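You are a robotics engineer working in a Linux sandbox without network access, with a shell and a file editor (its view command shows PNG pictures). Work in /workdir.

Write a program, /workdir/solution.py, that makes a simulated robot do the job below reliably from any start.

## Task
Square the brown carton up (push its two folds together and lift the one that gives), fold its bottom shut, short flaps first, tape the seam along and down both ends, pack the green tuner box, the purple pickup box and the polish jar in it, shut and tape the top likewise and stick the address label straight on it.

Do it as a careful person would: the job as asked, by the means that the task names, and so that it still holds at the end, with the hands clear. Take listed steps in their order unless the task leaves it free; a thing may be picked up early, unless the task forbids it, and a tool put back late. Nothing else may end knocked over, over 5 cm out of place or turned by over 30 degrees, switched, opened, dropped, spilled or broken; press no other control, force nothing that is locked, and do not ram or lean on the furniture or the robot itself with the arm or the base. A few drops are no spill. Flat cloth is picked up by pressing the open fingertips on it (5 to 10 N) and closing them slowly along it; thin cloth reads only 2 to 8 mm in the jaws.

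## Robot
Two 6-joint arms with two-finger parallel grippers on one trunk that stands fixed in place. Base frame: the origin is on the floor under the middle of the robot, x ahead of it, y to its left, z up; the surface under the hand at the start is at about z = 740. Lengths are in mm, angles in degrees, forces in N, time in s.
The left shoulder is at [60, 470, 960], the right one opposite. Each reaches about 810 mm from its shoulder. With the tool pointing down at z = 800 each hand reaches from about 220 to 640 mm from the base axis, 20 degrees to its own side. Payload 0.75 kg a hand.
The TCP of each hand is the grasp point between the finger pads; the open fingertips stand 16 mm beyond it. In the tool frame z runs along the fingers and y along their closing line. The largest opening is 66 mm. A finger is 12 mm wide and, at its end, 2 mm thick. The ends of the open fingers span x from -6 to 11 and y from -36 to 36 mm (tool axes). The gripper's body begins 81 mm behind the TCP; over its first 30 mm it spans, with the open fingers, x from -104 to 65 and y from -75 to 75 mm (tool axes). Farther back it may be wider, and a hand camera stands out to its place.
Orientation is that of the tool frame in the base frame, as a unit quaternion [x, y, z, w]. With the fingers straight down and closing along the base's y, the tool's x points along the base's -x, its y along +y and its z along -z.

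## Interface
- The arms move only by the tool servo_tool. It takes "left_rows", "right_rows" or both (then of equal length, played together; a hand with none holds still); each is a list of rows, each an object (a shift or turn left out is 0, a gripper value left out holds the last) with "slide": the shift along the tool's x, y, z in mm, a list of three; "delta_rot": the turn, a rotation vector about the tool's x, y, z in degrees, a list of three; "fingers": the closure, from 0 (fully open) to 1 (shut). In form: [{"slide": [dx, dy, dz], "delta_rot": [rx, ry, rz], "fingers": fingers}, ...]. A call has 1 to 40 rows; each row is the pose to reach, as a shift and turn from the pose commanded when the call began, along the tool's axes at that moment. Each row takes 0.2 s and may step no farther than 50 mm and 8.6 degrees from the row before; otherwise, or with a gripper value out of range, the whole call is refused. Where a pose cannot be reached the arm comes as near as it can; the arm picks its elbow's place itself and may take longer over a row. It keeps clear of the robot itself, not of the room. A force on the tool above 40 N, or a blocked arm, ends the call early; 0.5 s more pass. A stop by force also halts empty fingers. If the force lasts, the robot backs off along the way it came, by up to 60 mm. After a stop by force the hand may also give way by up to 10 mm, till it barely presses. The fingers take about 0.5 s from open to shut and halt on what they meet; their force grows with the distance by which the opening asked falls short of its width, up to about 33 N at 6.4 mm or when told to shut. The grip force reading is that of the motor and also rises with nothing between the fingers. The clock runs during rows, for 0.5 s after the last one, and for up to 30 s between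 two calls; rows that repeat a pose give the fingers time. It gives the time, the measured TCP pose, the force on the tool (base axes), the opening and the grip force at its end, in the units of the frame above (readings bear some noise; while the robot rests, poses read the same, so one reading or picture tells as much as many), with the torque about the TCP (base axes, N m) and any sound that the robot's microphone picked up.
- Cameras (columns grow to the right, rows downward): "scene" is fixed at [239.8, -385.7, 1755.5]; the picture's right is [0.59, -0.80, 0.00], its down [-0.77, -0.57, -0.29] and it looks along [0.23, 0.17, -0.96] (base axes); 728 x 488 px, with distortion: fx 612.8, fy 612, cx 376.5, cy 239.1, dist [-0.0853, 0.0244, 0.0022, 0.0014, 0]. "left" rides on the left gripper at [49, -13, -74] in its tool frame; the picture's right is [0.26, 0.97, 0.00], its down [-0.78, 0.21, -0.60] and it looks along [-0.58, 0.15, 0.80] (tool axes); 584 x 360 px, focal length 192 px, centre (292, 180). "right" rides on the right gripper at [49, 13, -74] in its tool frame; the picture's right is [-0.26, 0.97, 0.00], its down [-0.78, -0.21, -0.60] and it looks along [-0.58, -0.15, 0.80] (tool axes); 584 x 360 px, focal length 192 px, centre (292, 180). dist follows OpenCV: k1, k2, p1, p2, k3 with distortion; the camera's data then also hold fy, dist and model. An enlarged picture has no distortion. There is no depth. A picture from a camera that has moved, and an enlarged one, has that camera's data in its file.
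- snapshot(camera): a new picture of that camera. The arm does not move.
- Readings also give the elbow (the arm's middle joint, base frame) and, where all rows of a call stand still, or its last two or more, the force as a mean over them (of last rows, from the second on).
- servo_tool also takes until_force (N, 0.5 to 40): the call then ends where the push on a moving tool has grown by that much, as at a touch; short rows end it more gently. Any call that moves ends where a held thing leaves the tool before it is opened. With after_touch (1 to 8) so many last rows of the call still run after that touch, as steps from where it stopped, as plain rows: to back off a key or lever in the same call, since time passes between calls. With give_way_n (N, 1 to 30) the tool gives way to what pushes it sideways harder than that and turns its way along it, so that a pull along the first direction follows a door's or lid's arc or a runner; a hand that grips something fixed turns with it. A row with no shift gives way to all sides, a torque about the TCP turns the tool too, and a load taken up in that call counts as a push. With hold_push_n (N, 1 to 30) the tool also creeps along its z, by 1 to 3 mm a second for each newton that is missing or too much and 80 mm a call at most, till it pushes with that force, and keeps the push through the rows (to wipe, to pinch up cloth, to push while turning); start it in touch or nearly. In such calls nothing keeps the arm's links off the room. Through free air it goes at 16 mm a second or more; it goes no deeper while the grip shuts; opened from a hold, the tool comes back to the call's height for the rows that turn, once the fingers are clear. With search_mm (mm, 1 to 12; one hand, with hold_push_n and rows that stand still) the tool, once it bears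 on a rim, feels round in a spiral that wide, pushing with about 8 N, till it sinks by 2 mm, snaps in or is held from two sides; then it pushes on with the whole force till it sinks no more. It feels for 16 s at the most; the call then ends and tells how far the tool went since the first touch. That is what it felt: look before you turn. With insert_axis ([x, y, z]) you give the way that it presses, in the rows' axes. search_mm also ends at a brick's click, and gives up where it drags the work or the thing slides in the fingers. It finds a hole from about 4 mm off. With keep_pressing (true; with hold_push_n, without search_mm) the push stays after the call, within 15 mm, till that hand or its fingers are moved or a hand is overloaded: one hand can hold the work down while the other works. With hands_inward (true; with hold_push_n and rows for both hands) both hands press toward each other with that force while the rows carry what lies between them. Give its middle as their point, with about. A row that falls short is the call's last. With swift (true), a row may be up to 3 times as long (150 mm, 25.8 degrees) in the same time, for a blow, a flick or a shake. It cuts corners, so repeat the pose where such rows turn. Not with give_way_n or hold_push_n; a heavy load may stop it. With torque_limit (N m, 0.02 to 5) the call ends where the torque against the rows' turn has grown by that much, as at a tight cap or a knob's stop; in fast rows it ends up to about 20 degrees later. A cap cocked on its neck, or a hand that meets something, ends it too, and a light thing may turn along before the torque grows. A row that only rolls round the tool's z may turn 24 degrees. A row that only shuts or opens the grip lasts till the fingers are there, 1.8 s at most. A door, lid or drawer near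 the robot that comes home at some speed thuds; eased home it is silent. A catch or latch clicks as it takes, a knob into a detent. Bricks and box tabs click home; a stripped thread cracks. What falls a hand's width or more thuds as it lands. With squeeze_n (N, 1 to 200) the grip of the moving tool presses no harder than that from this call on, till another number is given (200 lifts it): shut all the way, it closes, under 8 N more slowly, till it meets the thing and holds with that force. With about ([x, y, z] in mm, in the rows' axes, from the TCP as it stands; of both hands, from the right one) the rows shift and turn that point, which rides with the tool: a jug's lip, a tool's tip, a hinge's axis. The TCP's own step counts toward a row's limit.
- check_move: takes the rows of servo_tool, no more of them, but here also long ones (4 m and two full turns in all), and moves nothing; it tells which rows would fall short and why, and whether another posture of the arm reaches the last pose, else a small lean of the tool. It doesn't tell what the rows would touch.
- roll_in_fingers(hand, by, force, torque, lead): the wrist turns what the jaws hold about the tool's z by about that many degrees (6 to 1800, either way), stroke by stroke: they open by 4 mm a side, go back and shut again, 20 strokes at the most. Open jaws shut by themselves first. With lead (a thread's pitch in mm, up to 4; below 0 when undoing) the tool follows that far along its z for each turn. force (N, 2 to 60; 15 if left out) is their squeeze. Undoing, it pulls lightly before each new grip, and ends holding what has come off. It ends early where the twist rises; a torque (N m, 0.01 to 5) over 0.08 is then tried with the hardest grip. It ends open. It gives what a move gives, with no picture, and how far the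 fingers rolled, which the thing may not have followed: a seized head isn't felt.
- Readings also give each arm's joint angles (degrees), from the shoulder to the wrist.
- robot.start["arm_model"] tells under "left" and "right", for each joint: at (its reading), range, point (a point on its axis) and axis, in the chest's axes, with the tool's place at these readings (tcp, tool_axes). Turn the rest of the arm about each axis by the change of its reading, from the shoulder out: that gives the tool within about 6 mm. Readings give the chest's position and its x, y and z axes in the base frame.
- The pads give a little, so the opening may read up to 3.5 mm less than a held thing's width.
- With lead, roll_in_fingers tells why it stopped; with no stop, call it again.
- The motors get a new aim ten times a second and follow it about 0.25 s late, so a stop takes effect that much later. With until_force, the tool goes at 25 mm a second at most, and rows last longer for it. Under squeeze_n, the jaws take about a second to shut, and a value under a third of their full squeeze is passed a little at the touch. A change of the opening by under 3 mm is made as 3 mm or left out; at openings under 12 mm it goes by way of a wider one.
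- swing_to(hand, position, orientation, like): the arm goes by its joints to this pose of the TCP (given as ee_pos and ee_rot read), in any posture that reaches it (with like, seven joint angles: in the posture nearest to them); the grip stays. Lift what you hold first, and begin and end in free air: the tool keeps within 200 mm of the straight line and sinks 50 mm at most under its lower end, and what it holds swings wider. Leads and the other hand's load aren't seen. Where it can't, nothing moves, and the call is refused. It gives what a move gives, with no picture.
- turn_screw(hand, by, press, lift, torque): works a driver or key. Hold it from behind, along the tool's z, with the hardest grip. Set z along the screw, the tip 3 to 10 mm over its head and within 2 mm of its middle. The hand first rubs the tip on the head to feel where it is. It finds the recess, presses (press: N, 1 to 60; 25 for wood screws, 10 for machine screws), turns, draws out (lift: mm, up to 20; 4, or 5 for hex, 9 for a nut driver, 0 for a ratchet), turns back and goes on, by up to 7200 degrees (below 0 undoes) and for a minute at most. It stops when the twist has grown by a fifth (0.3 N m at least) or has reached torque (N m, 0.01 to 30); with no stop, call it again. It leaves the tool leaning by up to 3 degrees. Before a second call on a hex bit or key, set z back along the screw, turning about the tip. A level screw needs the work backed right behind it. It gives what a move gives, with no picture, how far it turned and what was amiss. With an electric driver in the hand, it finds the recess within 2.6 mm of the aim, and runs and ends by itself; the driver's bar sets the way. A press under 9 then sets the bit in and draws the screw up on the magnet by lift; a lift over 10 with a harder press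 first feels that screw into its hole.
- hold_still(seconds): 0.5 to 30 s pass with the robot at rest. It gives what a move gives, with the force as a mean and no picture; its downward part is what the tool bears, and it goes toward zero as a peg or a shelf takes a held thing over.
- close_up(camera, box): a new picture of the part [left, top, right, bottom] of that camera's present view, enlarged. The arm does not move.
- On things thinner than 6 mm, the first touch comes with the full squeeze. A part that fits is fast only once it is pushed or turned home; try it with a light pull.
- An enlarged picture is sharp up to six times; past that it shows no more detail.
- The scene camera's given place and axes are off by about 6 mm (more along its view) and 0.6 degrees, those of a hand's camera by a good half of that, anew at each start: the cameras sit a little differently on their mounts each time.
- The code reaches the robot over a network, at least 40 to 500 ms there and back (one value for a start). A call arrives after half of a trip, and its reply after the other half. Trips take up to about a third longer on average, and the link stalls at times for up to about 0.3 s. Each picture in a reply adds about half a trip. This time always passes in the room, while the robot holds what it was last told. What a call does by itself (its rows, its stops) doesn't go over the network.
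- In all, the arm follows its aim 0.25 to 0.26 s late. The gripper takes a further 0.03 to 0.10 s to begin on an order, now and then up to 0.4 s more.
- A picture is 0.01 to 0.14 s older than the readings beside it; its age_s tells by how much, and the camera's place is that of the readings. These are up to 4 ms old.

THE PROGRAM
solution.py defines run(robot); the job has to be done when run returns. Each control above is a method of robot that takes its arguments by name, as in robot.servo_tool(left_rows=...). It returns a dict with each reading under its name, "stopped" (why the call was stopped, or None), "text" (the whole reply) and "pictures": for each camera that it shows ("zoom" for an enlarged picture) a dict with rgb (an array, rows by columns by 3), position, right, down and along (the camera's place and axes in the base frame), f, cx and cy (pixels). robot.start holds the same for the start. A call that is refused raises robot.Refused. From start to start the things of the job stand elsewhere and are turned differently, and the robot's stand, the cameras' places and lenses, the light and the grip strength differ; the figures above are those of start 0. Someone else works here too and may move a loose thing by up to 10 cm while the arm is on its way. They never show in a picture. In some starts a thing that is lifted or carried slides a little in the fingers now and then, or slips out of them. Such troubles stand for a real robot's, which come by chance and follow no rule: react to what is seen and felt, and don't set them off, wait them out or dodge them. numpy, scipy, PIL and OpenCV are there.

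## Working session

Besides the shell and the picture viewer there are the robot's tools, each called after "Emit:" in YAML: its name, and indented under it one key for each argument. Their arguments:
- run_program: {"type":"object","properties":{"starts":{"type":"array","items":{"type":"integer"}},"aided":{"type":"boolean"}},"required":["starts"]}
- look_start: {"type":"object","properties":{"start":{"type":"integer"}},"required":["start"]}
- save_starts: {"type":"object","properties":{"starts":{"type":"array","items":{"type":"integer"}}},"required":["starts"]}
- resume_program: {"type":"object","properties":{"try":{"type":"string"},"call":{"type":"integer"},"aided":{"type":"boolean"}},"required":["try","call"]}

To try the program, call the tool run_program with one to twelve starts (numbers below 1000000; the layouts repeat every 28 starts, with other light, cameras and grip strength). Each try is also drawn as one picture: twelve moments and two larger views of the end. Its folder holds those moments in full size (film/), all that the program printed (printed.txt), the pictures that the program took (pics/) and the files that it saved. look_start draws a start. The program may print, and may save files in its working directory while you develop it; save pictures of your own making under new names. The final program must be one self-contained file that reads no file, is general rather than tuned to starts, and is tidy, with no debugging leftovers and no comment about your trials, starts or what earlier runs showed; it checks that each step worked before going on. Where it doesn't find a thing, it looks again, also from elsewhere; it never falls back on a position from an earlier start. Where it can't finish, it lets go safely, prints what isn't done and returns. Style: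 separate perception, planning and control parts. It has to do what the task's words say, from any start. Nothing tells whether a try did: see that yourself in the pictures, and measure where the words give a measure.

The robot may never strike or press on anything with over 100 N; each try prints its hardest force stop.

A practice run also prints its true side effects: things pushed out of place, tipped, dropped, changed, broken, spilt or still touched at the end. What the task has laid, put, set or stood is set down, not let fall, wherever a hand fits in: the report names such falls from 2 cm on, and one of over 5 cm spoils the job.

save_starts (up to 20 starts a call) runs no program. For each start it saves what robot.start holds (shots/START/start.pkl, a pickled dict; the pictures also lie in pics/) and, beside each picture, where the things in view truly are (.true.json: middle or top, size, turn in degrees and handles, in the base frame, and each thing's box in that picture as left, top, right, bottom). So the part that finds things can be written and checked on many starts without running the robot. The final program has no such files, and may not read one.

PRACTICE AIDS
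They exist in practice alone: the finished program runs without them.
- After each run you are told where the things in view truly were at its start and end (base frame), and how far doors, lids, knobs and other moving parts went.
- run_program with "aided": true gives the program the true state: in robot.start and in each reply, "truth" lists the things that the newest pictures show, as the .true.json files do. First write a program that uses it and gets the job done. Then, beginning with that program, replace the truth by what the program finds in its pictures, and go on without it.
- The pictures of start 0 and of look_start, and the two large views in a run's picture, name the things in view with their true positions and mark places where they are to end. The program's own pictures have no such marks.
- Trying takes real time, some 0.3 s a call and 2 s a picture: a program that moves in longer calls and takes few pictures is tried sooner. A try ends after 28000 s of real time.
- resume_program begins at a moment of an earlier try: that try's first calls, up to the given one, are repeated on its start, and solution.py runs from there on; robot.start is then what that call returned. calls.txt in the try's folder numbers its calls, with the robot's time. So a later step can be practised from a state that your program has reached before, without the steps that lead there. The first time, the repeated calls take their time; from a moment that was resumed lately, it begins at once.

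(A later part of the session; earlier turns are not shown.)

```bash
cd /workdir; sed -n 1,330p dev/plan.py
```

```text
def grasps_of(name):
    """Tool poses on a thing that is to be packed, in its frame, each with what speaks against it."""
    jar = name == 'polish jar'
    return [(pose((along, 0, 26 + 0.3 * abs(lean)), rz(turn) @ ry(tilt) @ rot(X, lean) @ aim(-Z, Y)), abs(tilt) / 200 + abs(lean) / 40 + abs(along) / 150)
            for turn in range(0, 360, 20 if jar else 180) for tilt in (-30, -15, 0, 15, 30)
            for lean in ((0,) if jar else (-10, -5, 0, 5, 10)) for along in ((0,) if jar else (-28, 0, 28))]


def item_points(name):
    length, width, height = ITEMS[name]
    return lattice(np.linspace(-length / 2, length / 2, 5), (-width / 2, width / 2), (0, height))


def way_up(hand, T, held, blocks):
    """Poses that lift a thing, first out from under whatever stands too near."""
    ways = [[shifted(T, (*side, z)) for z in (12, 85)] for side in [(0, 0)] + [25 * direction(a)[:2] for a in range(0, 360, 45)]]
    return max(ways, key=lambda way: min(min(b.distance(apply(way[0], held)).min() for b in blocks), 12) + min(ease(hand, way), 10))


def above(T, height=105.0):
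    """The pose from which a hand comes down to a grasp."""
    return shifted(T, height * unit(Z - T[:3, 2]))


def pick_cost(hand, T, blocks):
    return strain(hand, [above(T), T]) + shortfall(clearance(line(above(T), T), blocks), 14, 3)


def jaws_level(R):
    """The nearest tool axes in which the jaws close on the level."""
    y = unit(R[:, 1] * (1, 1, 0))
    return aim(R[:, 2] - y * (y @ R[:, 2]), y)


def stop_pose(F, azimuth, flip):
    """The left hand's shut fingers on the table, as a stop for the flat carton's left fold."""
    way = direction(azimuth)
    return F @ pose((-30, 131, 1), aim(leaning(way, 42), -way) @ rz(flip)) @ pose((-5, 0, -16))


def notch_pose(F, corner, preload=0.0, rise=0.0):
    """The right hand, open, with its lower fingertip in the lying carton's right fold."""
    R = aim(leaning(Y, 25), Y)
    tip = vec(-25, preload - LENGTH / 2, 2 + rise) + WIDTH * (rot(X, -corner) @ -Y)
    return F @ pose(tip - R @ vec(0, -33, 16), R)


def lying(F, corner):
    return Carton((*F[:2, 3], heading(F[:, 0]), corner, 0, 0, 0, 0))


def edge_points(solids):
    return np.vstack([np.linspace(s[i], s[j], 9) for s in solids for i, j in ((0, 3), (0, 4), (0, 2), (0, 1), (7, 6), (7, 5), (7, 3))])


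def room_for(carton, blocks):
    points = edge_points(carton.solids)
    return min(b.distance(points).min() for b in blocks)


OVERBENT = 134.0


STOPS = [(azimuth, flip) for azimuth in (-105, -90, -75, -60) for flip in (180, 0)]


def stop_cost(F, way, blocks):
    T = stop_pose(F, *way)
    wall = Block(F @ pose((0, 100, 100)), (274, 42, 160))
    return pick_cost('left', T, blocks) + shortfall(wall.distance(apply(T, BODY)).min(), 10, 2) + abs(way[0] + 90) / 100


def overbend_cost(F, slide, blocks):
    moved = F @ pose((0, 11 - slide, 0))
    return (shortfall(room_for(lying(moved, OVERBENT + 3), blocks), 20, 6) + 0.3 * (slide > 0) + slide / 300
            + strain('right', [notch_pose(moved, a) for a in (90, 115, OVERBENT)]))


def squarings(F, blocks):
    """Ways to square the carton, with their costs: how the left hand stands, and how far both hands then slide it to the right."""
    stops = {way: stop_cost(F, way, blocks) for way in STOPS}
    slides = {slide: overbend_cost(F, slide, blocks) for slide in (0, 25, 50, 75, 100)}
    return {(way, slide): a + b + strain('left', [stop_pose(F @ pose((0, -slide - 8, 0)), *way)])
            for way, a in stops.items() for slide, b in slides.items() if a + b < 20}


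def plan_flat(here, blocks):
    """The place to which the flat carton is best slid, so that the hands have room to square it and stand it up."""
    room = min(room_for(lying(here, 2), blocks), 20)

    def cost(F):
        on_the_way = min(room_for(lying(blend(here, F, t), 2), blocks) for t in (0.33, 0.67))
        total = (shortfall(on_the_way, room, room - 10) + shortfall(room_for(lying(F, 2), blocks), 30, 10)
                 + pick_cost('right', notch_pose(F, 2, -25), blocks) + shortfall(F[0, 3], 470, 400) + abs(heading(F[:, 0])) / 60)
        return total + 0.4 * (F is not here) + (min(squarings(F, blocks).values(), default=20) if total < 8 else 20)

    return best([here] + [place(x, y, turn) for x in range(335, 480, 20) for y in range(-280, -110, 20) for turn in (-10, 0, 10, 20)],
                cost, 'find room for the carton', 12)


def tipped(F, W, angle):
    """The frame in the middle of the carton, turned as the lying one's base, while it is tipped up from F and taken to W."""
    share = min(1.0, angle / 60)
    share *= share * (3 - 2 * share)
    a, late = np.radians(angle), np.radians(max(angle, 60))
    ahead = share * (88.5 * np.sin(late) - 136.5 * np.cos(late) - 88.5)
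    height = 136.5 * np.sin(a) + 88.5 * np.cos(a) + 2 * np.sin(2 * a) + min(2, angle / 3)
    return blend(F, W, share) @ pose((ahead, 0, height), ry(angle))


def tipping_pose(F, W, angle, grasp, back=0.0, turn=0.0):
    """A hand on a short bottom flap; grasp gives its side, the offset along it, the fingers' slope and their roll."""
    side, offset, slope, roll = grasp
    return tipped(F, W, angle) @ pose((-108 - back, side * (LENGTH + CARD) / 2, offset), level(0, slope + turn, roll))


def tipping_path(F, W, grasp):
    return ([tipping_pose(F, W, 0, grasp, 50)] + [tipping_pose(F, W, a, grasp) for a in range(0, 91, 10)]
            + [tipping_pose(F, W, 90, grasp, 25, -10), tipping_pose(F, W, 90, grasp, 52, -20)])


def standing(spot, z=Carton.BOTTOM_UP):
    return Carton((*spot, 90, 0, 0, 0, 0), z)


def plan_tipping(F, blocks):
    """Where the right hand stands the carton up, and by which grasp."""
    def cost(option):
        spot, grasp = option
        path = tipping_path(F, place(*spot), grasp)
        return (shortfall(max(ease('right', path, 0), ease('right', path, 1)), 20, 3) + shortfall(clearance(path, blocks + [TOP], 46), 20, 5)
                + shortfall(room[spot], 40, 20) + abs(spot[1] + 150) / 500 + abs(spot[2] - 45) / 200)

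    room = {spot: room_for(standing(spot), blocks) for spot in ((390, -170, 40), (390, -230, 40), (390, -230, 20), (360, -230, 40), (350, -230, 20))}
    grasps = [(side, offset, slope, 0) for side in (1, -1) for offset in (-20, 15, 50) for slope in (5, 12, 20, 28)]
    return best([(spot, grasp) for spot in room for grasp in grasps], cost, 'stand the carton up', 8)


def fingertip_pose(P, R, toward):
    """The tool pose that has at P that edge of the fingertips which meets first when they move in a direction."""
    return pose(np.asarray(P, float) - R @ vec(5 + 6 * np.clip(4 * R[:, 0] @ toward, -1, 1), 0, 16), R)


def reaching(U, point, way, toward=-Z):
    """A hand with its fingertips at a point of the frame U; way gives the fingers' azimuth, their slope and their roll."""
    return U @ fingertip_pose(point, level(*way), toward)


def on_flap(H, angle, height, along=0.0):
    """A point on the outside of a flap that is folded in by this angle."""
    return apply(H @ pose(R=rot(X, -angle)), (along, -CARD / 2, height))


def flap_pose(H, grasp, angle, turn, opening=CARD, height=62.0):
    """A hand astride a flap, the outer fingertip on it; grasp gives the place along the hinge, the lean along it and the roll."""
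    along, lean, roll = grasp
    turned = H[:3, :3] @ rot(X, -turn)
    return fingertip_pose(on_flap(H, angle, height, along) + opening / 2 * turned[:, 1],
                          turned @ rot(Y, lean) @ aim(-Z, Y) @ rz(roll), -turned[:, 2])


def fold_stages(pinched, end):
    """Rows of flap angle, hand's turn, opening and height that go on from a pinch: the jaws open, and one finger pushes."""
    first = [(pinched + 2, pinched, 0, 62), (pinched + 4, pinched - 2, 15, 61), (pinched + 6, pinched - 5, 25, 60)]
    return first + [(a, np.interp(a, (pinched + 9, 88), (pinched - 9, 0)), np.interp(a - pinched, (9, 22), (35, 56)), 58)
                    for a in np.linspace(pinched + 9, end, 10)]


def flap_block(carton, side, angle=0.0, depth=80.0):
    """A long flap, with the room on its outer side to this depth."""
    return Block(carton.hinge(side) @ pose(R=rot(X, -angle)) @ pose((0, (CARD - depth) / 2, FLAP / 2)), (LENGTH - 3, depth, FLAP))


def short_fold_cost(carton, grasp, blocks):
    H = carton.hinge('right')
    path = [flap_pose(H, grasp, 0, 0, height=107)] + [flap_pose(H, grasp, a, a) for a in (0, 16, 32, 48)]
    path += [flap_pose(H, grasp, *row) for row in fold_stages(48, SHORT_FOLD)[3::2]]
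    return (strain('right', path) + shortfall(clearance(path[3:], [flap_block(carton, s) for s in ('front', 'back')], 56), 10, 3)
            + shortfall(clearance(path, blocks, 30), 30, 10) + abs(grasp[1]) / 60)


SHORT_FOLD = 104.0
SHORT_GRASPS = [(along, lean, roll) for along in (-20, -10, 0, 10, 20) for lean in (-15, 0, 15) for roll in (0, 180)]
BACK_GRASPS = [(90, lean, 180) for lean in (42, 45, 48)]
FRONT_GRASPS = [(-x, -lean, 0, 0) for x, lean in ((99, 34), (97, 38), (95, 42))]
FROM_ABOVE, FROM_NEAR, FROM_THE_END = vec(0, 0, 73), vec(0, 0, 56), vec(-50, 0, 12)
LEVERED, PINCH_FOLD = 24.0, 55.0

# A long flap that leans in by a degree or two bars the short ones.
SPREADING = [(a, a, CARD, 62) for a in (0, -6, -12, -12, -6, -1)]

# From a pinch to pressing a long flap flat, in rows of the flap's angle, the hand's turn and the opening.
FLATTENING = [(56, 56, CARD), (61, 60, CARD), (62, 56, 8), (63, 49, 13), (64, 42, 18), (66, 34, 24), (68, 26, 30), (71, 18, 37),
              (75, 10, 43), (79, 3, 46)]
TILTING = [(83, -3, 48), (87, -9, 48), (91, -14, 48)]
SHUTTING = [(91, -14, 39), (91, -14, 30), (91, -13, 21), (91, -9, 12), (91, -4, 5), (91, 0, 0)]
STRADDLING = [(83, 0, 48), (87, 0, 48), (91, 0, 48)]
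SURFACE = 5.75


def body_block(carton):
    return Block(carton.seam @ pose((0, 0, SURFACE - 54)), (247, 177, 108))


def crease_torque(angle, length):
    """About what it takes, in N mm, to hold a flap of this length at an angle."""
    return (0.44 * np.maximum(angle, 0) + 5.6 * np.clip(angle / 10, 0, 1)) * length / 20


def lever_pose(H, grasp, turn, opening=22.0):
    """A hand astride the foot of the back flap, its inner fingertip on the left short flap."""
    return flap_pose(H @ pose((0, 20, -9)), grasp, 0, turn, -opening, 0)


def left_push(H, grasp, angle, radius=39.0, opening=40.0):
    """The inner fingertip on the outside of the left short flap, while the outer one passes outside the back flap."""
    return shifted(lever_pose(H, grasp, 0, opening), H[:3, :3] @ (ry(-angle) @ vec(6, 0.75 * opening - 24.25, radius) - ry(-100) @ vec(6, 0, 39)))


def low_pinch(H, grasp, angle, opening=CARD, back=0.0):
    """The left hand on the foot of the back flap; or with its outer finger lifted off that, and drawn back."""
    T = flap_pose(H, grasp, angle, angle, height=4) @ pose((0, 0, -back))
    return shifted(T, ((CARD - opening) / 3 + min(back / 3, 8)) * H[:3, :3] @ rot(X, -angle) @ Y)


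def back_flap_path(carton, grasp):
    """The outline of the left hand's way as it folds the left flap and the back flap."""
    H = carton.hinge('back')
    return ([flap_pose(H, grasp, 0, 0)] + [left_push(H, grasp, a, 62, 66) for a in (-20, 65)] + [left_push(H, grasp, a) for a in (15, 100)]
            + [low_pinch(H, grasp, *row) for row in ((LEVERED,), (PINCH_FOLD,), (PINCH_FOLD, 26, 60))])


def back_flap_cost(carton, grasp, blocks):
    path = back_flap_path(carton, grasp)
    body = np.vstack([apply(T, BODY) for T in path])
    return (strain('left', path[:1] + route(path[0], path[1:], 80, 16)) + shortfall(clearance(path, blocks + [TOP], 30), 25, 6) + (grasp[1] - 42) / 10
            + shortfall(min(b.distance(body).min() for b in (body_block(carton), flap_block(carton, 'front'))), 6, 0))


def high_pinch(H, grasp, angle, turn, opening=CARD):
    """A hand astride a long flap; the last of the grasp's values tells how far it swivels as it turns back."""
    P = pose(on_flap(H, angle, 60, grasp[0]))
    return P @ pose(R=rz(grasp[3] * np.clip(1 - turn / 50, 0, 1))) @ inv(P) @ flap_pose(H, grasp[:3], angle, turn, opening, 60)


def front_flap_path(carton, grasp):
    """The outline of the left hand's way as it folds the front flap; it ends with a fingertip on either side of the seam."""
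    return [high_pinch(carton.hinge('front'), grasp, *row) for row in [(a, a) for a in range(0, 60, 12)] + FLATTENING[1::2] + STRADDLING[-1:]]


def front_flap_cost(carton, grasp, blocks):
    path = front_flap_path(carton, grasp)
    return (strain('left', [shifted(path[0], carton.hinge('front')[:3, :3] @ FROM_THE_END)] + path)
            + shortfall(clearance(path, blocks + [TOP], 48), 25, 6) - grasp[1] / 100)


def plan_front_pinch(carton, blocks):
    """The right hand's grasp on the upright front flap."""
    H = carton.hinge('front')

    def cost(grasp):
        path = [flap_pose(H, grasp, 0, 0, height=135)] + [flap_pose(H, grasp, *row) for row in SPREADING[::2]]
        return strain('right', path) + shortfall(clearance(path, blocks, 46), 40, 10) + abs(grasp[0]) / 300 + abs(grasp[1]) / 100

    return best([(along, lean, roll) for along in (0, 30, 55) for lean in (0, 15, 30) for roll in (0, 180)], cost, 'take the front flap', 12)


BACK_HOLDS = [(-105, 30, 180), (-105, 15, 180), (-80, 15, 180), (-30, -30, 180), (-30, -45, 180)]


def holding_cost(carton, grasp, blocks):
    """The right hand holds the carton by its back flap, in line with the push on the left one."""
    path = [flap_pose(carton.hinge('back'), grasp, 0, 0, height=height) for height in (120, 62)]
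    return strain('right', path) + shortfall(clearance(path, blocks, 46), 40, 10)


def pin_path(carton, pin):
    """The right hand's shut fingers push the right short flap down."""
    return [reaching(carton.seam, (*pin[:2], z), pin[2:]) for z in (110, 40, -5)]


def plan_pin(carton, blocks):
    flaps = [flap_block(carton, 'front')] + [flap_block(carton, 'back', a) for a in (0, 45, 90)]

    def cost(pin):
        path = pin_path(carton, pin)
        return (strain('right', path) + shortfall(clearance(line(path[0], path[2], 25), flaps, 0), 16, 3)
                + shortfall(clearance(path, blocks + [TOP], 0), 30, 10) + (-83 - pin[0]) / 40 + abs(pin[3] - 45) / 50)

    return best([(x, y, azimuth, down, roll) for x in (-83, -90) for y in (30, 40) for azimuth in (-20, -10, 0, 10)
                 for down in (30, 36, 42) for roll in (0, 180)], cost, 'hold the short flap down', 8)


def plan_high_pinch(carton, pin, blocks):
    H, front = carton.hinge('back'), [flap_block(carton, 'front', a, CARD) for a in (0, 30, 60, 80)]

    def cost(grasp):
        path = [high_pinch(H, grasp, 50, 50) @ pose((0, 0, -55))] + [high_pinch(H, grasp, *row) for row in FLATTENING[1::3] + TILTING[::2] + SHUTTING[2::3]]
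        return (strain('right', line(pin_path(carton, pin)[0], path[0], 80, 20) + path) + shortfall(clearance(path, blocks + [TOP], 48), 30, 10)
                + shortfall(min(b.distance(apply(T, BODY)).min() for T in path for b in (body_block(carton), front[0])), 16, 4)
                + shortfall(clearance(path[-1:], front, 0), 14, 4) - grasp[0] / 100)

    return best([(x, lean, pin[-1], swivel) for x in (-88, -97) for lean in (-45, -52, -60, -68) for swivel in (-25, -18, -10)],
                cost, 'press the back flap down', 8)


GUN_GRASP = pose((-80, -22.5, -3), ry(-38) @ np.diag([1.0, -1, -1]))

# The roller's way by the seam, in rows of x, z, the handle's lean, and the push along x and z.
GUN_SHOWN = [(-185, -20, -30), (-195, 20, -12), (-175, 30, -40)]
TAPE_START = [(-165, -52, -34, 0, 0), (-150, -52, -34, 0, 0)]
TAPE_UP = [(-135.5, -52, -34, 6, 0), (-135.5, -28, -30, 6, 2), (-135.5, -4, -26, 5, 3)]
TAPE_OVER = [(-134, 12, -22, 4, 4), (-130, 24, -15, 3, 4), (-115, 25, -10, 3, 0), (-100, 18, -10, 3, -8), (-40, 17, -12, 3, -10), (20, 17, -12, 3, -10)]
TAPE_ALONG = [(45, 17, 8, 3, -10), (70, 17, 32, 3, -9), (100, 17, 58, 2, -8)]
TAPE_DOWN = [(135.5, 6, 59, 0, -5), (135.5, -8, 61, -2, -4), (135.5, -14, 61, -4, -3), (135.5, -30, 60, -4, -3), (135.5, -46, 56, -4, -3)]
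TAPE_CUT = [(136, -48, 44, -4, -3), (138, -52, 37, -4, -3), (138, -60, 37, -4, -3), (138, -67, 37, -4, -3), (139, -74, 39, -4, -3)]


def plan_gun(F, grasp):
    """The hand's pose on the lying gun, swivelled a little where the wrist needs that."""
    T = F @ pose(29 * Z) @ grasp
    options = {turn: pose(T[:3, 3], rz(turn) @ T[:3, :3]) for turn in (0, -5, 5, -10, 10, -14, 14)}

    def cost(turn):
        T = options[turn]
        return strain('right', line(shifted(T, 120 * Z), T, 10)) + (turn / 16) ** 2

    return options[best(options, cost, 'reach the tape gun', 12)]
```

```bash
cd /workdir; sed -n 330,544p dev/plan.py; cat dev/dbg.py
```

```text
def gun_pose(U, x, z, lean, grasp=GUN_GRASP):
    """The tool pose that has the gun's roller at a point by the seam, its handle leaning toward the left end."""
    down = -(ry(lean) @ Z)
    R = np.column_stack([down, np.cross(Y, down), Y])
    return U @ pose(vec(x, 0, z) - R @ ROLLER, R) @ grasp


def gun_path(U, rows, grasp=GUN_GRASP):
    return [gun_pose(U, *row[:3], grasp) for row in rows]


def bent_strain(path):
    """Where the right hand bears a weight or has to press, its elbow has to stay well bent."""
    path = path[:1] + route(path[0], path[1:], 60, 15)
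    margin_left = ease('right', path)
    if margin_left <= 0:
        return 99.0
    return shortfall(margin_left, 20, 3) + shortfall(follow('right', path, postures('right', path[0])[0])[:, 2].min(), 62, 45)


def tape_cost(carton):
    return bent_strain(gun_path(carton.seam, TAPE_START[:1] + TAPE_OVER[1::2] + TAPE_ALONG + TAPE_DOWN[::2] + TAPE_CUT[-1:]))


def pressing_cost(carton):
    return bent_strain([high_pinch(carton.hinge('back'), (-97, -52, 180, -25), *row) for row in FLATTENING[::3] + TILTING[::2] + SHUTTING[-1:]])


def plan_steadying(carton, blocks):
    """Where the left hand presses on the back flap while the gun goes by."""
    path = gun_path(carton.seam, TAPE_OVER[-1:] + TAPE_ALONG + TAPE_DOWN[::2] + TAPE_CUT[-1:])
    path = route(path[0], path[1:], 20, 10)
    gun = [Block(T @ inv(GUN_GRASP) @ pose(middle), size) for T in path for size, middle in (((108, 108, 58), (0, 0, 0)), ((70, 60, 58), (85, -46, 0)))]

    def cost(option):
        T = reaching(carton.seam, (option[0], -68, SURFACE), option[1:])
        return (strain('left', [shifted(T, 40 * Z), T]) + shortfall(clearance([T], gun, 0), 20, 8) + shortfall(clearance([T], blocks, 0), 25, 8)
                + option[0] / 200 + (50 - option[2]) / 80)

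    x, *way = best([(x, azimuth, down, roll) for x in (30, 55, 80) for azimuth in (130, 140, 150) for down in (30, 40, 50) for roll in (0,)],
                   cost, 'steady the carton')
    return (x, -68, SURFACE), way


def plan_work(z, blocks, near):
    """The place where both hands can fold and tape the standing carton."""
    def cost(spot):
        carton = standing(spot, z)
        total = shortfall(room_for(carton, blocks), 40, 12) + shortfall(spot[0], 410, 380) + np.hypot(*np.subtract(spot[:2], near)) / 600
        for part in (lambda: min(back_flap_cost(carton, grasp, blocks) for grasp in BACK_GRASPS), lambda: pressing_cost(carton), lambda: tape_cost(carton),
                     lambda: min(front_flap_cost(carton, grasp, blocks) for grasp in FRONT_GRASPS),
                     lambda: min(holding_cost(carton, grasp, blocks) for grasp in BACK_HOLDS)):
            total += part() if total < 8 else 4
        return total

    spot = best([(x, y, turn) for x in (380, 400, 420, 440) for y in range(-220, -90, 20) for turn in (30, 37, 44, 51, 58)], cost, 'find room to work', 12)
    print('plan work', spot, '%.1f' % cost(spot))
    return spot


BALANCE = pose((0, 0, 24))


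def carrying(M, hand, slope, roll):
    """A hand's open fingertips on an end wall; M is the carton's balance point, with z toward its open top."""
    inward = -SIDE[hand] * X
    R = level(heading(inward), slope, roll)
    edge = 6 * np.clip(4 * R[:, 0] @ inward, -1, 1) * level(heading(inward), 0, roll)[:, 0]
    return M @ fingertip_pose(edge - 123.5 * inward, R, inward)


def turning_over(start, middle, end, sense):
    """The carton's balance point as it is slid, lifted, rolled over and lowered, with the hands' shares of their first and last slope.

    Sloping fingertips hardly grip, so they are level whenever the carton is high.
    """
    turned = middle @ pose(R=rot(X, 180))
    under = shifted(turned, (start[2, 3] - turned[2, 3]) * Z)
    rows = [(blend(start, under, t), 0.7 * t - 1, 0) for t in np.linspace(0, 1, 21)]
    rows += [(blend(under, turned, t), 0.3 * t - 0.3, 0) for t in np.linspace(0, 1, 9)[1:]]
    rows += [(middle @ pose(R=rot(X, sense * a)), 0, 0) for a in np.linspace(180, 0, 33)[1:]]
    return rows + [(blend(middle, shifted(end, 30 * Z), t), 0, t) for t in np.linspace(0, 1, 13)[1:]] + [(end, 0, 1)]


def carrying_path(rows, hand, first, last, roll):
    """The pose that a hand comes from, its poses on the carton, and the pose that it leaves to."""
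    path = [carrying(M, hand, a * first + b * last, roll) for M, a, b in rows]
    ends = [shifted(path[i], 45 * Z + 20 * SIDE[hand] * rows[i][0][:3, 0]) for i in (0, -1)]
    return ends[:1] + path + ends[1:]


def plan_turning(carton, blocks):
    """The carton's way as it is turned over, and each hand's first slope, last slope and roll."""
    start = carton.frame @ pose(R=rot(X, 180)) @ BALANCE
    outline = apply(inv(BALANCE), edge_points(carton_solids(pose(), 90, [0] * 4, [90] * 4)))
    body = Block(inv(BALANCE) @ pose((0, 0, 41.5)), (247, 177, 190))

    def hand_cost(rows, hand, grasp):
        path = carrying_path(rows, hand, *grasp)
        own = min(body.distance(apply(inv(rows[i][0]) @ path[k], BODY)).min() for i, k in ((0, 1), (-1, -2)))
        return (shortfall(max(ease(hand, path, flip) for flip in (0, 1)), 20, 3) + shortfall(own, 20, 8)
                + shortfall(clearance(path, blocks + [TOP]), 25, 8) + grasp[0] / 200 + grasp[1] / 30)

    def plan(spot, sense):
        rows = turning_over(start, place(*spot[:2], spot[2] + 90, 948), standing(spot, Carton.TOP_UP).frame @ BALANCE, sense)
        total, grasps = shortfall(min(b.distance(apply(M, outline)).min() for b in blocks for M, _, _ in rows[8::4]), 25, 8), {}
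        for hand in HANDS if total < 8 else ():
            offered = sorted([(a, b, roll) for a in (10, 30, 50) for b in (12, 20) for roll in (0, 180)],
                             key=lambda g: hand_cost(rows[::8] + rows[-1:], hand, g))
            cost, grasps[hand] = min((hand_cost(rows, hand, g), g) for g in offered[:3])
            total += cost
        return total, spot, rows, grasps

    return best([plan(spot, sense) for spot in TURNING_SPOTS for sense in (1, -1)], lambda p: p[0], 'turn the carton over', 12)[1:]


TURNING_SPOTS = [(430, -200, 12), (430, -140, 12), (390, -200, 12), (390, -140, 12), (390, -250, 12), (360, -220, 12)]
FLOOR = TABLE + 8.3
PACKING = {'polish jar': (-58, 0), 'green tuner box': (48, 0), 'purple pickup box': (48, ITEMS['green tuner box'][2])}


def wall_blocks(carton):
    """The open carton's walls, with their flaps upright."""
    return [Block(carton.frame @ F @ pose((0, 0, FLAP / 2)), (length, CARD, WALL + FLAP + 2)) for F, length in wall_frames(90)]


def packed_frame(carton, name, turn):
    x, height = PACKING[name]
    return place(*apply(carton.frame, (x, 0, 0))[:2], heading(carton.frame[:, 0]) + turn, FLOOR + height)


def packing_path(T):
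    return [shifted(T, z * Z) for z in (225 - (T[2, 3] - FLOOR - 26), 110, 75, 40, 0)]


def packing_cost(hand, T, blocks):
    path = packing_path(T)
    return strain(hand, path) + shortfall(clearance(path[1:], blocks), 10, 2)


def packings(hand, carton, name, blocks):
    """The grasps by which a thing can be set in the carton: each with its cost and the thing's turn there."""
    out, known = [], {}
    for grasp, cost in grasps_of(name):
        if abs(grasp[2, 1]) < 0.01:
            turns = [t - heading(grasp[:3, 1]) for t in (90, 270)]
            poses = [packed_frame(carton, name, t) @ grasp for t in turns]
            for T in poses:
                key = tuple(T.round(2).ravel() + 0.0)
                known[key] = known[key] if key in known else packing_cost(hand, T, blocks)
            out.append(min(((grasp, cost + known[tuple(T.round(2).ravel() + 0.0)], t) for T, t in zip(poses, turns)), key=lambda o: o[1]))
    return [option for option in out if option[1] < 6]


ON_FEEDER = pose((-60, 0, FEEDER[2]))


def label_pose(F, pinch, slope, back=0.0, up=0.0):
    """The left hand's fingertips, one above the other, on a label; pinch gives their place along its edge, their azimuth and roll."""
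    along, azimuth, roll = pinch
    return F @ fingertip_pose(vec(-14, along, up) - back * direction(azimuth), level(azimuth, slope, roll), Z)


def peeling_path(F, pinch, slope):
    return [label_pose(F, pinch, slope, *step) for step in ((40, 70), (35, 6), (0, 0), (4, 10), (14, 26), (35, 70))]


def laying_path(F, pinch, slope):
    """The label's far edge touches down first; then the fingertips come down round it, and slide out."""
    far = ((cuboid(LABEL) - (-14, pinch[0], 0)) @ direction(pinch[1])).max()
    drop, short = far * np.sin(np.radians(slope)), far * (1 - np.cos(np.radians(slope)))
    return [label_pose(F, pinch, slope, *step)
            for step in ((0, 90), (-short, drop + 12), (-short, drop), (-short / 4, drop / 2), (0, 4), (30, 9), (45, 60))]


def label_place(carton, shift):
    return carton.seam @ pose((shift, -42, SURFACE), rz(180))


def plan_label(feeder, carton, blocks):
    """The pinch on the label, the hand's slope at the feeder and at the carton, and the label's shift from the carton's middle."""
    body = body_block(carton)

    def taking(pinch, slope):
        path = peeling_path(feeder.frame @ ON_FEEDER, pinch, slope)
        return strain('left', path) + slope / 60 + shortfall(clearance(path, blocks + [body, TOP], 30), 14, 4), slope

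    def laying(pinch, slope, shift):
        path = laying_path(label_place(carton, shift), pinch, slope)
        return (strain('left', path) + shortfall(clearance(path, blocks + feeder.blocks, 0), 14, 4) + slope / 60 + shift / 60
                + shortfall(body.distance(apply(path[4], BODY)).min(), 8, 2)), slope, shift

    def plan(pinch):
        take = min(taking(pinch, slope) for slope in (12, 18, 26, 34))
        lay = min(laying(pinch, slope, shift) for slope in LAYING_SLOPES for shift in (0, 14))
        return take[0] + lay[0] + abs(pinch[1]) / 80, pinch, take[1], *lay[1:]

    pinches = [(along, azimuth, roll) for along, azimuth in PINCHES for roll in (90, -90)]
    return best([plan(pinch) for pinch in pinches], lambda p: p[0], 'take the label', 12)[1:]


LAYING_SLOPES = (18, 26, 34, 44)
PINCHES = ((0, 20), (0, 0), (0, -20), (10, -35), (20, -50), (20, -65))


def plan_dabbing(F, laid):
    """How the right hand stands to press the label on, clear of the left one."""
    left = arm_blocks('left', postures('left', laid)[0])[2:4]

    def cost(way):
        path = [reaching(F, (12, 0, z), way) for z in (110, 0)]
        return strain('right', path) + shortfall(clearance(path, left), 25, 8) + (70 - way[1]) / 50

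    return best([(180, down, roll) for down in (45, 55, 65) for roll in (0, 180)], cost, 'press the label on', 12)
import pickle, time, sys, builtins, base64, traceback
np.set_printoptions(precision=1, suppress=True, linewidth=200)
_log=open('log.txt','w')
def print(*a,**k):
    builtins.print(*a,**k,file=_log); _log.flush()
def I(v): return ','.join('%d'%round(x) for x in v)
BY_START={}; RESUME=None; STAGES=[]; TRUTH={}; JOB=None; VERBOSE=False
_notes=open('notes.txt','w')
_states=open('states.pkl','wb')
STOPS_SEEN=[]
class Proxy:
    def __init__(s,robot): s._r=robot; s.start=robot.start; s.n=0
    def __getattr__(s,k):
        f=getattr(s._r,k)
        def g(*a,**kw):
            r=f(*a,**kw); s.n+=1
            t=r.get('truth',[]); t=t if isinstance(t,list) else t.get('things',[])
            for x in t: TRUTH[x['name'].replace('brown carton ','').replace(' flap','')]=dict(x,n=s.n)
            if r.get('stopped'):
                print('   !%d %s'%(s.n,r['stopped'][:80]))
                if 'force' in r['stopped']:
                    STOPS_SEEN.append(s.n)
                    if len([n for n in STOPS_SEEN if n>s.n-12])==2: raise Trouble('dev: force stops')
            for l in r['text'].split('\n'):
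                if l.startswith('heard'): (l.replace('rip','').strip(', ')!='heard:') and print('   ',s.n,l[:60])
                elif k in('servo_tool','swing_to') and l.strip() and not l.startswith(('left','right','t:','chest','stop')): _notes.write('%d %s\n'%(s.n,l)); _notes.flush()
            return r
        return g
def truth(tag='',fresh=True,cam='scene'):
    n0=JOB.rig.robot.n-(0 if fresh else 6)
    if fresh: JOB.rig.robot.snapshot(camera=cam)
    T={k:t for k,t in TRUTH.items() if t['n']>n0}; g=lambda n: '%d'%T[n]['now'] if n in T else '-'; o=[]
    if 'brown carton' in T: t=T['brown carton']; o.append('C %s y%s t%s'%(I(t['centre']),t.get('yaw'),t.get('tilt')))
    o.append('wall '+(g('right wall') if 'right wall' in T else g('left wall')))
    for e in ('bottom','top'):
        v=[g('%s %s'%(k,e)) for k in ('left','right','front','back')]
        if any(x not in '-0' for x in v): o.append(e[0].upper()+'lrfb '+','.join(v))
    print('     ~',tag,'; '.join(o))
def show(tag='',*hands):
    rig=JOB.rig; r=rig.reply; s='[%s] #%d t=%.0f'%(tag,rig.robot.n,r['t'])
    for h in hands or HANDS:
        A=rig.arm[h]
        s+=' | %s %s lag %s F %s w %.0f'%(h[0].upper(),I(apply(A.at,(0,0,16))),I(A.lag),I(A.force),A.width)+(' q '+I(A.q) if margin(A.q)<15 or A.q[2]<45 else '')
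    print(s)
def zoom(P,half,cam='scene'):
    v=JOB.sight.view(cam); u=v.project(np.asarray(P,float)); T=v.pose(); h=max(30,half*v.f[0]/max(30,(P-T[:3,3])@T[:3,2])); H,W=v.rgb.shape[:2]; h=min(h,H/2); w=h*W/H
    x,y=np.clip(u[0],w,W-w),np.clip(u[1],h,H-h); JOB.rig.robot.close_up(camera=cam,box=[int(x-w),int(y-h),int(x+w),int(y+h)])
TRUE={'tape gun':'red tape gun','flat carton':'brown carton'}
def err(t):
    x=TRUTH.get(TRUE.get(t.name,t.name))
    if x is None or t.values is None: return '?'
    p=np.array(x['centre'][:2],float); y=x['yaw']+(90 if t.name in('flat carton','label feeder') else 0)
    if t.name=='tape gun': p=p+(rz(y)@vec(36,8,0))[:2]
    return I([*(t.values[:2]-p),0 if 'jar' in t.name else wrapped(t.values[2]-y,180)])
_locate=locate
def locate(views,thing,middle,reach):
    ok=_locate(views,thing,middle,reach)
    if not ok or VERBOSE: print('   locate #%d'%JOB.rig.robot.n,thing.name,ok,err(thing))
    return ok
def dump(name):
    j=JOB; d={k:v for k,v in j.__dict__.items() if k not in('rig','sight','things')}
    import io
    st=dict(name=name,n=j.rig.robot.n,arms={h:a.__dict__ for h,a in j.rig.arm.items()},optics=j.sight.optics.__dict__,things={k:(t.values,t.z) for k,t in j.things.items()},job=freeze(d),truth=TRUTH)
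    pickle.dump(st,_states); _states.flush()
def freeze(x):
    if isinstance(x,dict): return {k:freeze(v) for k,v in x.items()}
    if isinstance(x,list): return [freeze(v) for v in x]
    if type(x).__name__ in('Block','Carton'): return ('obj',type(x).__name__,x.__dict__)
    return x
def thaw(x):
    if isinstance(x,dict): return {k:thaw(v) for k,v in x.items()}
    if isinstance(x,list): return [thaw(v) for v in x]
    if isinstance(x,tuple) and len(x)==3 and isinstance(x[0],str) and x[0]=='obj':
        o=object.__new__(globals()[x[1]]); o.__dict__.update(x[2]); return o
    return x
def restore(robot,st):
    global JOB
    JOB=j=Job(Proxy(robot))
    if st:
        for h in HANDS: j.rig.arm[h].__dict__.update(st['arms'][h])
        j.sight.optics.__dict__.update(st['optics']); j.__dict__.update(thaw(st['job'])); TRUTH.update(st['truth']); j.rig.robot.n=st['n']
        for k,(v,z) in st['things'].items(): j.things[k].values,j.things[k].z=v,z
    return j
def run(robot):
    j=restore(robot,pickle.loads(base64.b64decode(RESUME)) if RESUME else None)
    for name in BY_START.get(tuple(robot.start['left_ee_pos']),STAGES):
        t=time.process_time()
        try: (globals()[name](j) if name.startswith('x_') else getattr(j,name)())
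        except Exception as e:
            print('FAILED',name,'#%d'%j.rig.robot.n,repr(e),' < '.join('%s:%d'%(f.name,f.lineno) for f in traceback.extract_tb(e.__traceback__)[::-1][:5])); truth('end'); show('end')
            builtins.print('FAILED',name,repr(e))
            if type(robot).__name__=='Mock': raise
            return
        if name=='survey': print('  err',' '.join('%s %s'%(k[:5],err(t)) for k,t in j.things.items() if 'carton' not in k),'carton',true_carton(),'|',j.rig.arm['left'].offset,j.rig.arm['right'].offset)
        truth('%s done #%d t=%.0f cpu %.0f:'%(name,j.rig.robot.n+1,j.rig.reply['t'],time.process_time()-t)); dump(name)
_moves=open('moves.pkl','wb'); _drive=Rig.drive
def _d(self,joints,*a,**k):
    r=_drive(self,joints,*a,**k)
    for h in joints:
        A=self.arm[h]
        if not r['stopped']: pickle.dump(dict(h=h,want=A.want,drag=A.drag,q=A.q,read=A.read,cmd=A.order(A.want,A.drag,A.push),push=A.push,F=A.force,w=A.width,n=self.robot.n,step=joints[h][-1]-joints[h][-2] if len(joints[h])>1 else 0*A.want),_moves); _moves.flush()
    return r
Rig.drive=_d

def true_carton():
    t=TRUTH.get('brown carton'); c=JOB.carton
    if t is None or t['n']<JOB.rig.robot.n-4: return '?'
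    p=np.array(t['centre'],float); yaw=t['yaw']+90
    w=TRUTH.get('right wall') or TRUTH.get('left wall'); a=w['now']
    if c.z!=Carton.LYING: p=p+rz(yaw)@vec(88.5*np.sin(np.radians(a)),-85*np.cos(np.radians(a)),0)*(1 if c.z==Carton.BOTTOM_UP else -1)
    return I([*(c.values[:2]-p[:2]),wrapped(c.values[2]-yaw,180),c.values[3]-a])
_fit_carton=fit_carton; LAST=[]
def fit_carton(*a,**k):
    r=_fit_carton(*a,**k); LAST.append('%.2f'%r[1]); return r
_see=Job.see_carton
def see(self,*a,**k):
    LAST.clear()
    try: return _see(self,*a,**k)
    finally: print('   see #%d'%self.rig.robot.n,*LAST,I(self.carton.values),'err',true_carton())
Job.see_carton=see

TRIES=3
def show_gun(U):
    rig=JOB.rig; A=rig.arm['right']; g=inv(U)@A.at@inv(JOB.on_gun)
    print('  gun #%d %s phi %.0f lag %s F %s w %.0f'%(rig.robot.n,I(apply(g,ROLLER)),np.degrees(np.arctan2(-g[0,0],-g[2,0])),I(A.lag@U[:3,:3]),I(A.force@U[:3,:3]),A.width),'rip'*JOB.heard('rip'))

def keep(name,views,*extra):
    with open('keep_%s.pkl'%name,'ab') as f: pickle.dump(([{k:(v.__dict__ if k=='optics' else v) for k,v in w.__dict__.items() if k not in('scores','tones')} for w in views],extra),f)

def held_at(tag):
    rig=JOB.rig; rig.robot.snapshot(camera='scene'); t=TRUTH['brown carton']
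    print('  held',tag,'C',I(t['centre']),t['yaw'],t['tilt'],*['| %d lag %s F %s'%(apply(rig.at(h),(0,0,16))[2]-t['centre'][2],I(rig.arm[h].lag),I(rig.arm[h].force)) for h in HANDS])
```

```bash
cd /workdir; sed -n 150,350p dev/base.py; cat dev/geo.py
```

```text
    out = []
    for T in path:
        qs = postures(hand, T)
        if not qs:
            return None
        q = min(qs, key=lambda c: np.abs(c - q)[3:].sum())
        out.append(q)
    return np.array(out)


STIFFNESS = vec(2.5, 5.0, 4.0, 1.0, 1.5, 0.5)


def torques(hand, q, loads):
    """Joint torques in N m from forces, each given as (link, point in the link's frame, force)."""
    frames, s = links(hand, q), SIDE[hand]
    upper, fore, wrist, tool = frames
    axes = np.array([-s * Z, upper[:3, 1], upper[:3, 1], -s * fore[:3, 2], wrist[:3, 1], -s * tool[:3, 2]])
    points = np.array([F[:3, 3] for F in (upper, upper, fore, wrist, wrist, tool)])
    total = np.zeros(6)
    for link, point, force in loads:
        n = (2, 4, 5, 6)[link]
        total[:n] += (axes * np.cross(apply(frames[link], point) - points, force)).sum(1)[:n] / 1000
    return total


WEIGHTS = [(0, (20, 0, 205), -7.75 * Z), (1, (0, 0, 186), -7.16 * Z), (2, (0, 0, 46), -1.13 * Z), (3, (-5, 0, -90), -5.89 * Z)]


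def refined(hand, q, position):
    """Joint readings, made to agree with the finer reading of the hand's position."""
    p = forward(hand, q)[:3, 3]
    J = np.column_stack([(forward(hand, q + 0.1 * e)[:3, 3] - p) / 0.1 for e in np.eye(6)])
    return q + J.T @ np.linalg.solve(J @ J.T + np.eye(3), np.asarray(position, float) - p)


class Arm:
    """One arm: where it truly is, where it is wanted, and the order that makes up for offsets, sag and friction."""

    def __init__(self, hand):
        self.hand = hand
        self.offset = np.zeros(6)
        self.bias = np.zeros(6)
        self.drag = np.zeros(6)
        self.push, self.point, self.load = np.zeros(3), vec(0, 0, 16), []
        self.read = self.want = self.sent = None
        self.in_step = False

    @property
    def q(self):
        return self.read + self.offset

    @property
    def at(self):
        return forward(self.hand, self.q)

    @property
    def goal(self):
        return forward(self.hand, self.want)

    @property
    def lag(self):
        return self.goal[:3, 3] - self.at[:3, 3]

    def stay(self):
        self.want, self.sent, self.drag, self.push = self.q, forward(self.hand, self.read), np.zeros(6), np.zeros(3)
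        self.in_step = False

    def order(self, q, drag, push):
        weight = torques(self.hand, q, WEIGHTS)
        sag = vec(0, 0.17, -0.1, 0, 0, 0) - vec(0, 0.25, 0, 0.79, 1.0, 0) * weight
        friction = vec(0.2, 0.56 + 0.07 * abs(weight[1]), 0.4, 0.23, 0.24, 0.2)
        effort = torques(self.hand, q, [(3, self.point, push)] + self.load) / STIFFNESS
        return np.clip(q - self.offset + sag + effort + self.bias + drag * friction, LOW + 0.3, HIGH - 0.3)

    def orders(self, qs, pushes):
        want, drag, out = self.want, self.drag, []
        for q, push in zip(qs, pushes):
            drag = np.clip(drag + (q - want) / 0.25, -1, 1)
            want = q
            out.append((want, drag, push, forward(self.hand, self.order(q, drag, push))))
        return out


class Rig:
    """The two arms, driven by true poses."""

    def __init__(self, robot):
        self.robot = robot
        self.arm = {h: Arm(h) for h in HANDS}
        self.take(robot.start)
        for arm in self.arm.values():
            arm.stay()

    def take(self, reply):
        self.reply = reply
        for h, arm in self.arm.items():
            arm.read = refined(h, np.delete(np.array(reply[h + '_joint angles'], float), 2), reply[h + '_ee_pos'])
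            arm.force = np.array(reply.get(h + '_mean force', reply[h + '_force']), float)
            arm.width = reply[h + '_grip_width']
        return reply

    def goal(self, hand):
        return self.arm[hand].goal

    def at(self, hand):
        return self.arm[hand].at

    def play(self, paths, fingers=None, **options):
        """Takes the hands through their poses, one pose a row."""
        joints = {}
        for h, path in paths.items():
            qs = follow(h, path, self.arm[h].want)
            if qs is None or min(margin(q) for q in qs) < 0 or np.abs(np.diff(np.vstack([self.arm[h].want, qs]), axis=0)).max() > 90:
                print('unreachable', h, None if qs is None else np.vstack([self.arm[h].want, qs]).round().astype(int))
                raise Trouble('the %s hand cannot reach' % h)
            joints[h] = list(qs)
        return self.drive(joints, fingers, **options)

    def drive(self, joints, fingers=None, push=None, loose=False, **options):
        """Plays joint angles; push gives the force that a hand is to exert at the end, or one for each row."""
        n, plan = max(len(qs) for qs in joints.values()), {}
        for h, qs in joints.items():
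            arm = self.arm[h]
            forces = np.asarray((push or {}).get(h, arm.push), float)
            forces = np.linspace(arm.push, forces, n + 1)[1:] if forces.ndim == 1 else forces
            plan[h] = arm.orders(qs + qs[-1:] * (n - len(qs)), forces)
        steps, grips, last = [], [], {h: self.arm[h].sent for h in plan}
        for i in range(n):
            k = max(len(line(last[h], plan[h][i][3], 48.0, 8.3)) for h in plan)
            steps += [{h: (*plan[h][i][:3], blend(last[h], plan[h][i][3], (j + 1) / k)) for h in plan} for j in range(k)]
            grips += [{h: {'fingers': float(np.ravel(f)[min(i, np.size(f) - 1)])} for h, f in (fingers or {}).items()}] * k
            last = {h: plan[h][i][3] for h in plan}
        first = 0
        while first < len(steps):
            part, rows = steps[first:first + 40], {}
            for h in plan:
                moves = [inv(self.arm[h].sent) @ step[h][3] for step in part]
                rows[h + '_rows'] = [{'slide': D[:3, 3].tolist(), 'delta_rot': rotvec(D[:3, :3]).tolist(), **grip.get(h, {})}
                                     for D, grip in zip(moves, grips[first:])]
            reply = self.take(self.robot.servo_tool(**rows, **options))
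            stop = reply['stopped']
            row = re.search(r'row (\d+)', stop or '')
            done = min(int(row.group(1)), len(part)) if row else len(part)
            first += done
            for h in plan:
                arm = self.arm[h]
                arm.want, arm.drag, arm.push, arm.sent = part[done - 1][h]
                if stop and (len(plan) == 1 or h in stop or not row):
                    arm.stay()
            if stop and not (loose and 'left the tool' in stop):
                break
        return reply

    def move(self, hand, *targets, mm=30.0, deg=7.0, fingers=None, push=None, **options):
        path = route(self.goal(hand), targets, mm, deg)
        return self.play({hand: path}, None if fingers is None else {hand: fingers}, push=None if push is None else {hand: push}, **options)

    def touch(self, hand, way, distance, give=4.0, step=3.0):
        """Steps on from free air till the hand stays behind by give; tells whether it met something."""
        arm, way = self.arm[hand], unit(way)
        least = np.inf
        for _ in range(int(np.ceil(distance / step))):
            self.move(hand, shifted(arm.goal, step * way))
            least = min(least, arm.lag @ way)
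            if self.reply['stopped'] or arm.lag @ way > least + give:
                return True
        return False

    def both(self, L, R, mm=30.0, deg=7.0, fingers=None, **options):
        ends = {'left': L, 'right': R}
        n = max(len(line(self.goal(h), T, mm, deg)) for h, T in ends.items())
        return self.play({h: [blend(self.goal(h), T, (i + 1) / n) for i in range(n)] for h, T in ends.items()}, fingers, **options)

    def grip(self, hand, closure, rows=3, **options):
        return self.drive({hand: [self.arm[hand].want] * rows}, {hand: closure}, **options)

    def swing(self, hand, q):
        arm = self.arm[hand]
        drag = np.clip((q - arm.q) / 0.25, -1, 1)
        order = arm.order(q, drag, np.zeros(3))
        T = forward(hand, order)
        reply = self.take(self.robot.swing_to(hand=hand, position=T[:3, 3].tolist(), like=np.insert(order, 2, 0.0).tolist(),
                                              orientation=Rotation.from_matrix(T[:3, :3]).as_quat().tolist()))
        arm.want, arm.drag, arm.push, arm.sent, arm.in_step = q, drag, np.zeros(3), T, True
        if reply['stopped']:
            arm.stay()
        return reply

    def trim(self, hand):
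        """In free air: takes what the arm still lags, as under a load, into its later orders."""
        arm = self.arm[hand]
        arm.bias = np.clip(arm.bias + arm.want - arm.q, -6, 6)


def route(A, targets, mm=30.0, deg=7.0):
    path = []
    for B in targets:
        path += line(A, B, mm, deg)
        A = B
    return path
def clearance(path, blocks, opening=66.0):
    points = hand_points(opening)
    points = np.vstack([apply(T, points) for T in path])
    return min([999.0] + [float(b.distance(points).min()) for b in blocks])


def ease(hand, path, flip=0):
    """How far, in degrees, an arm stays from its limits, its own body and a straight wrist along a path; below 0: out of reach."""
    first = postures(hand, path[0])
    qs = follow(hand, path, first[flip]) if first else None
    if qs is None or min(margin(q) for q in qs) < 0.5:
        return -99.0
    points = np.vstack([apply(T, hand_points()) for T in path])
    own = np.hypot(points[:, 0] - 60, points[:, 1] - 470 * SIDE[hand]).min() - 95
    step = np.abs(np.diff(qs, axis=0)).max() if len(qs) > 1 else 0
    return min(min(margin(q) for q in qs), (qs[:, 2].min() - 18), 160 - qs[:, 2].max(), np.abs(qs[:, 4]).min() - 4,
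               PLATFORM.distance(points).min() - 8, POST.distance(points).min(), own, 60 - step)


def way_round(hand, qa, qb, blocks, room=25.0, held=None):
    """Joint angles that take an arm from qa to qb clear of the obstacles."""
    points = hand_points() if held is None else np.vstack([hand_points(), held])
    blocks = blocks + [TOP, PLATFORM, POST, column(hand)]

    def free(q):
        _, fore, _, tool = links(hand, q)
        P = np.vstack([apply(tool, points), apply(fore, FOREARM)])
        return np.array([b.distance(P).min() for b in blocks]), tool[:3, 3]

    (ca, pa), (cb, pb) = free(qa), free(qb)

    def steps(a, b):
        n = int(np.ceil(np.max(np.abs(b - a) / (3, 3, 4, 6, 6, 6)))) + 1
        return np.linspace(a, b, n + 1)[1:]

    def passable(a, b):
        qs = steps(a, b)
        for q in qs[np.argsort(np.arange(len(qs)) % 4, kind='stable')]:
            c, p = free(q)
            need = np.minimum(room, np.minimum(ca + 0.15 * np.linalg.norm(p - pa), cb + 0.15 * np.linalg.norm(p - pb)) - 3)
            if (c < need).any():
                return False
        return True

    def length(qs):
        return np.linalg.norm(np.diff(qs, axis=0) * (1, 1, 1, 0.6, 0.6, 0.4), axis=1).sum()

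    if passable(qa, qb):
        return list(steps(qa, qb))
    rng = np.random.default_rng(0)
    low, high = vec(-25, -45, 20, -150, 8, -172), vec(115, 68, 150, 150, 122, 172)
    for spread in (0.5, 1.0, 1.6):
        near = [[q] + [v for v in (np.clip(q + spread * rng.normal((0, -14, 0, 0, -8, 0), (16, 14, 14, 14, 22, 14)), low, high)
                                   for _ in range(30)) if passable(q, v)] for q in (qa, qb)]
        for way in sorted(([qa, a, b, qb] for a in near[0] for b in near[1]), key=length)[:150]:
            if passable(way[1], way[2]):
                return [q for a, b in zip(way, way[1:]) if a is not b for q in steps(a, b)]
    raise Trouble('the %s arm finds no way round' % hand)


def looking(hand, target, azimuth, down, distance, roll=0.0):
    """The pose in which a hand's camera sees a target beyond the fingertips, along the given direction."""
    R = level(azimuth, down, roll) @ ry(9)
    return pose(np.asarray(target, float) - distance * direction(azimuth, down) - R @ vec(49, -13 * SIDE[hand], -74), R)


def bearing(hand, point):
    return heading(np.asarray(point)[:2] - (60, 470 * SIDE[hand]))


def shortfall(value, enough, least):
    """0 where a margin is enough, 1 where it is the least that will do, and steeply more below that."""
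    return (max(enough - value, 0) / (enough - least)) ** 2


def strain(hand, path):
    return shortfall(ease(hand, path), 20, 3)


def best(options, cost, what, limit=4.0):
    """The option of the least cost, which has to be under the limit."""
    value, option = min(((cost(o), o) for o in options), key=lambda pair: pair[0], default=(np.inf, None))
    if value > limit:
        raise Trouble('no way to %s' % what)
    return option
```

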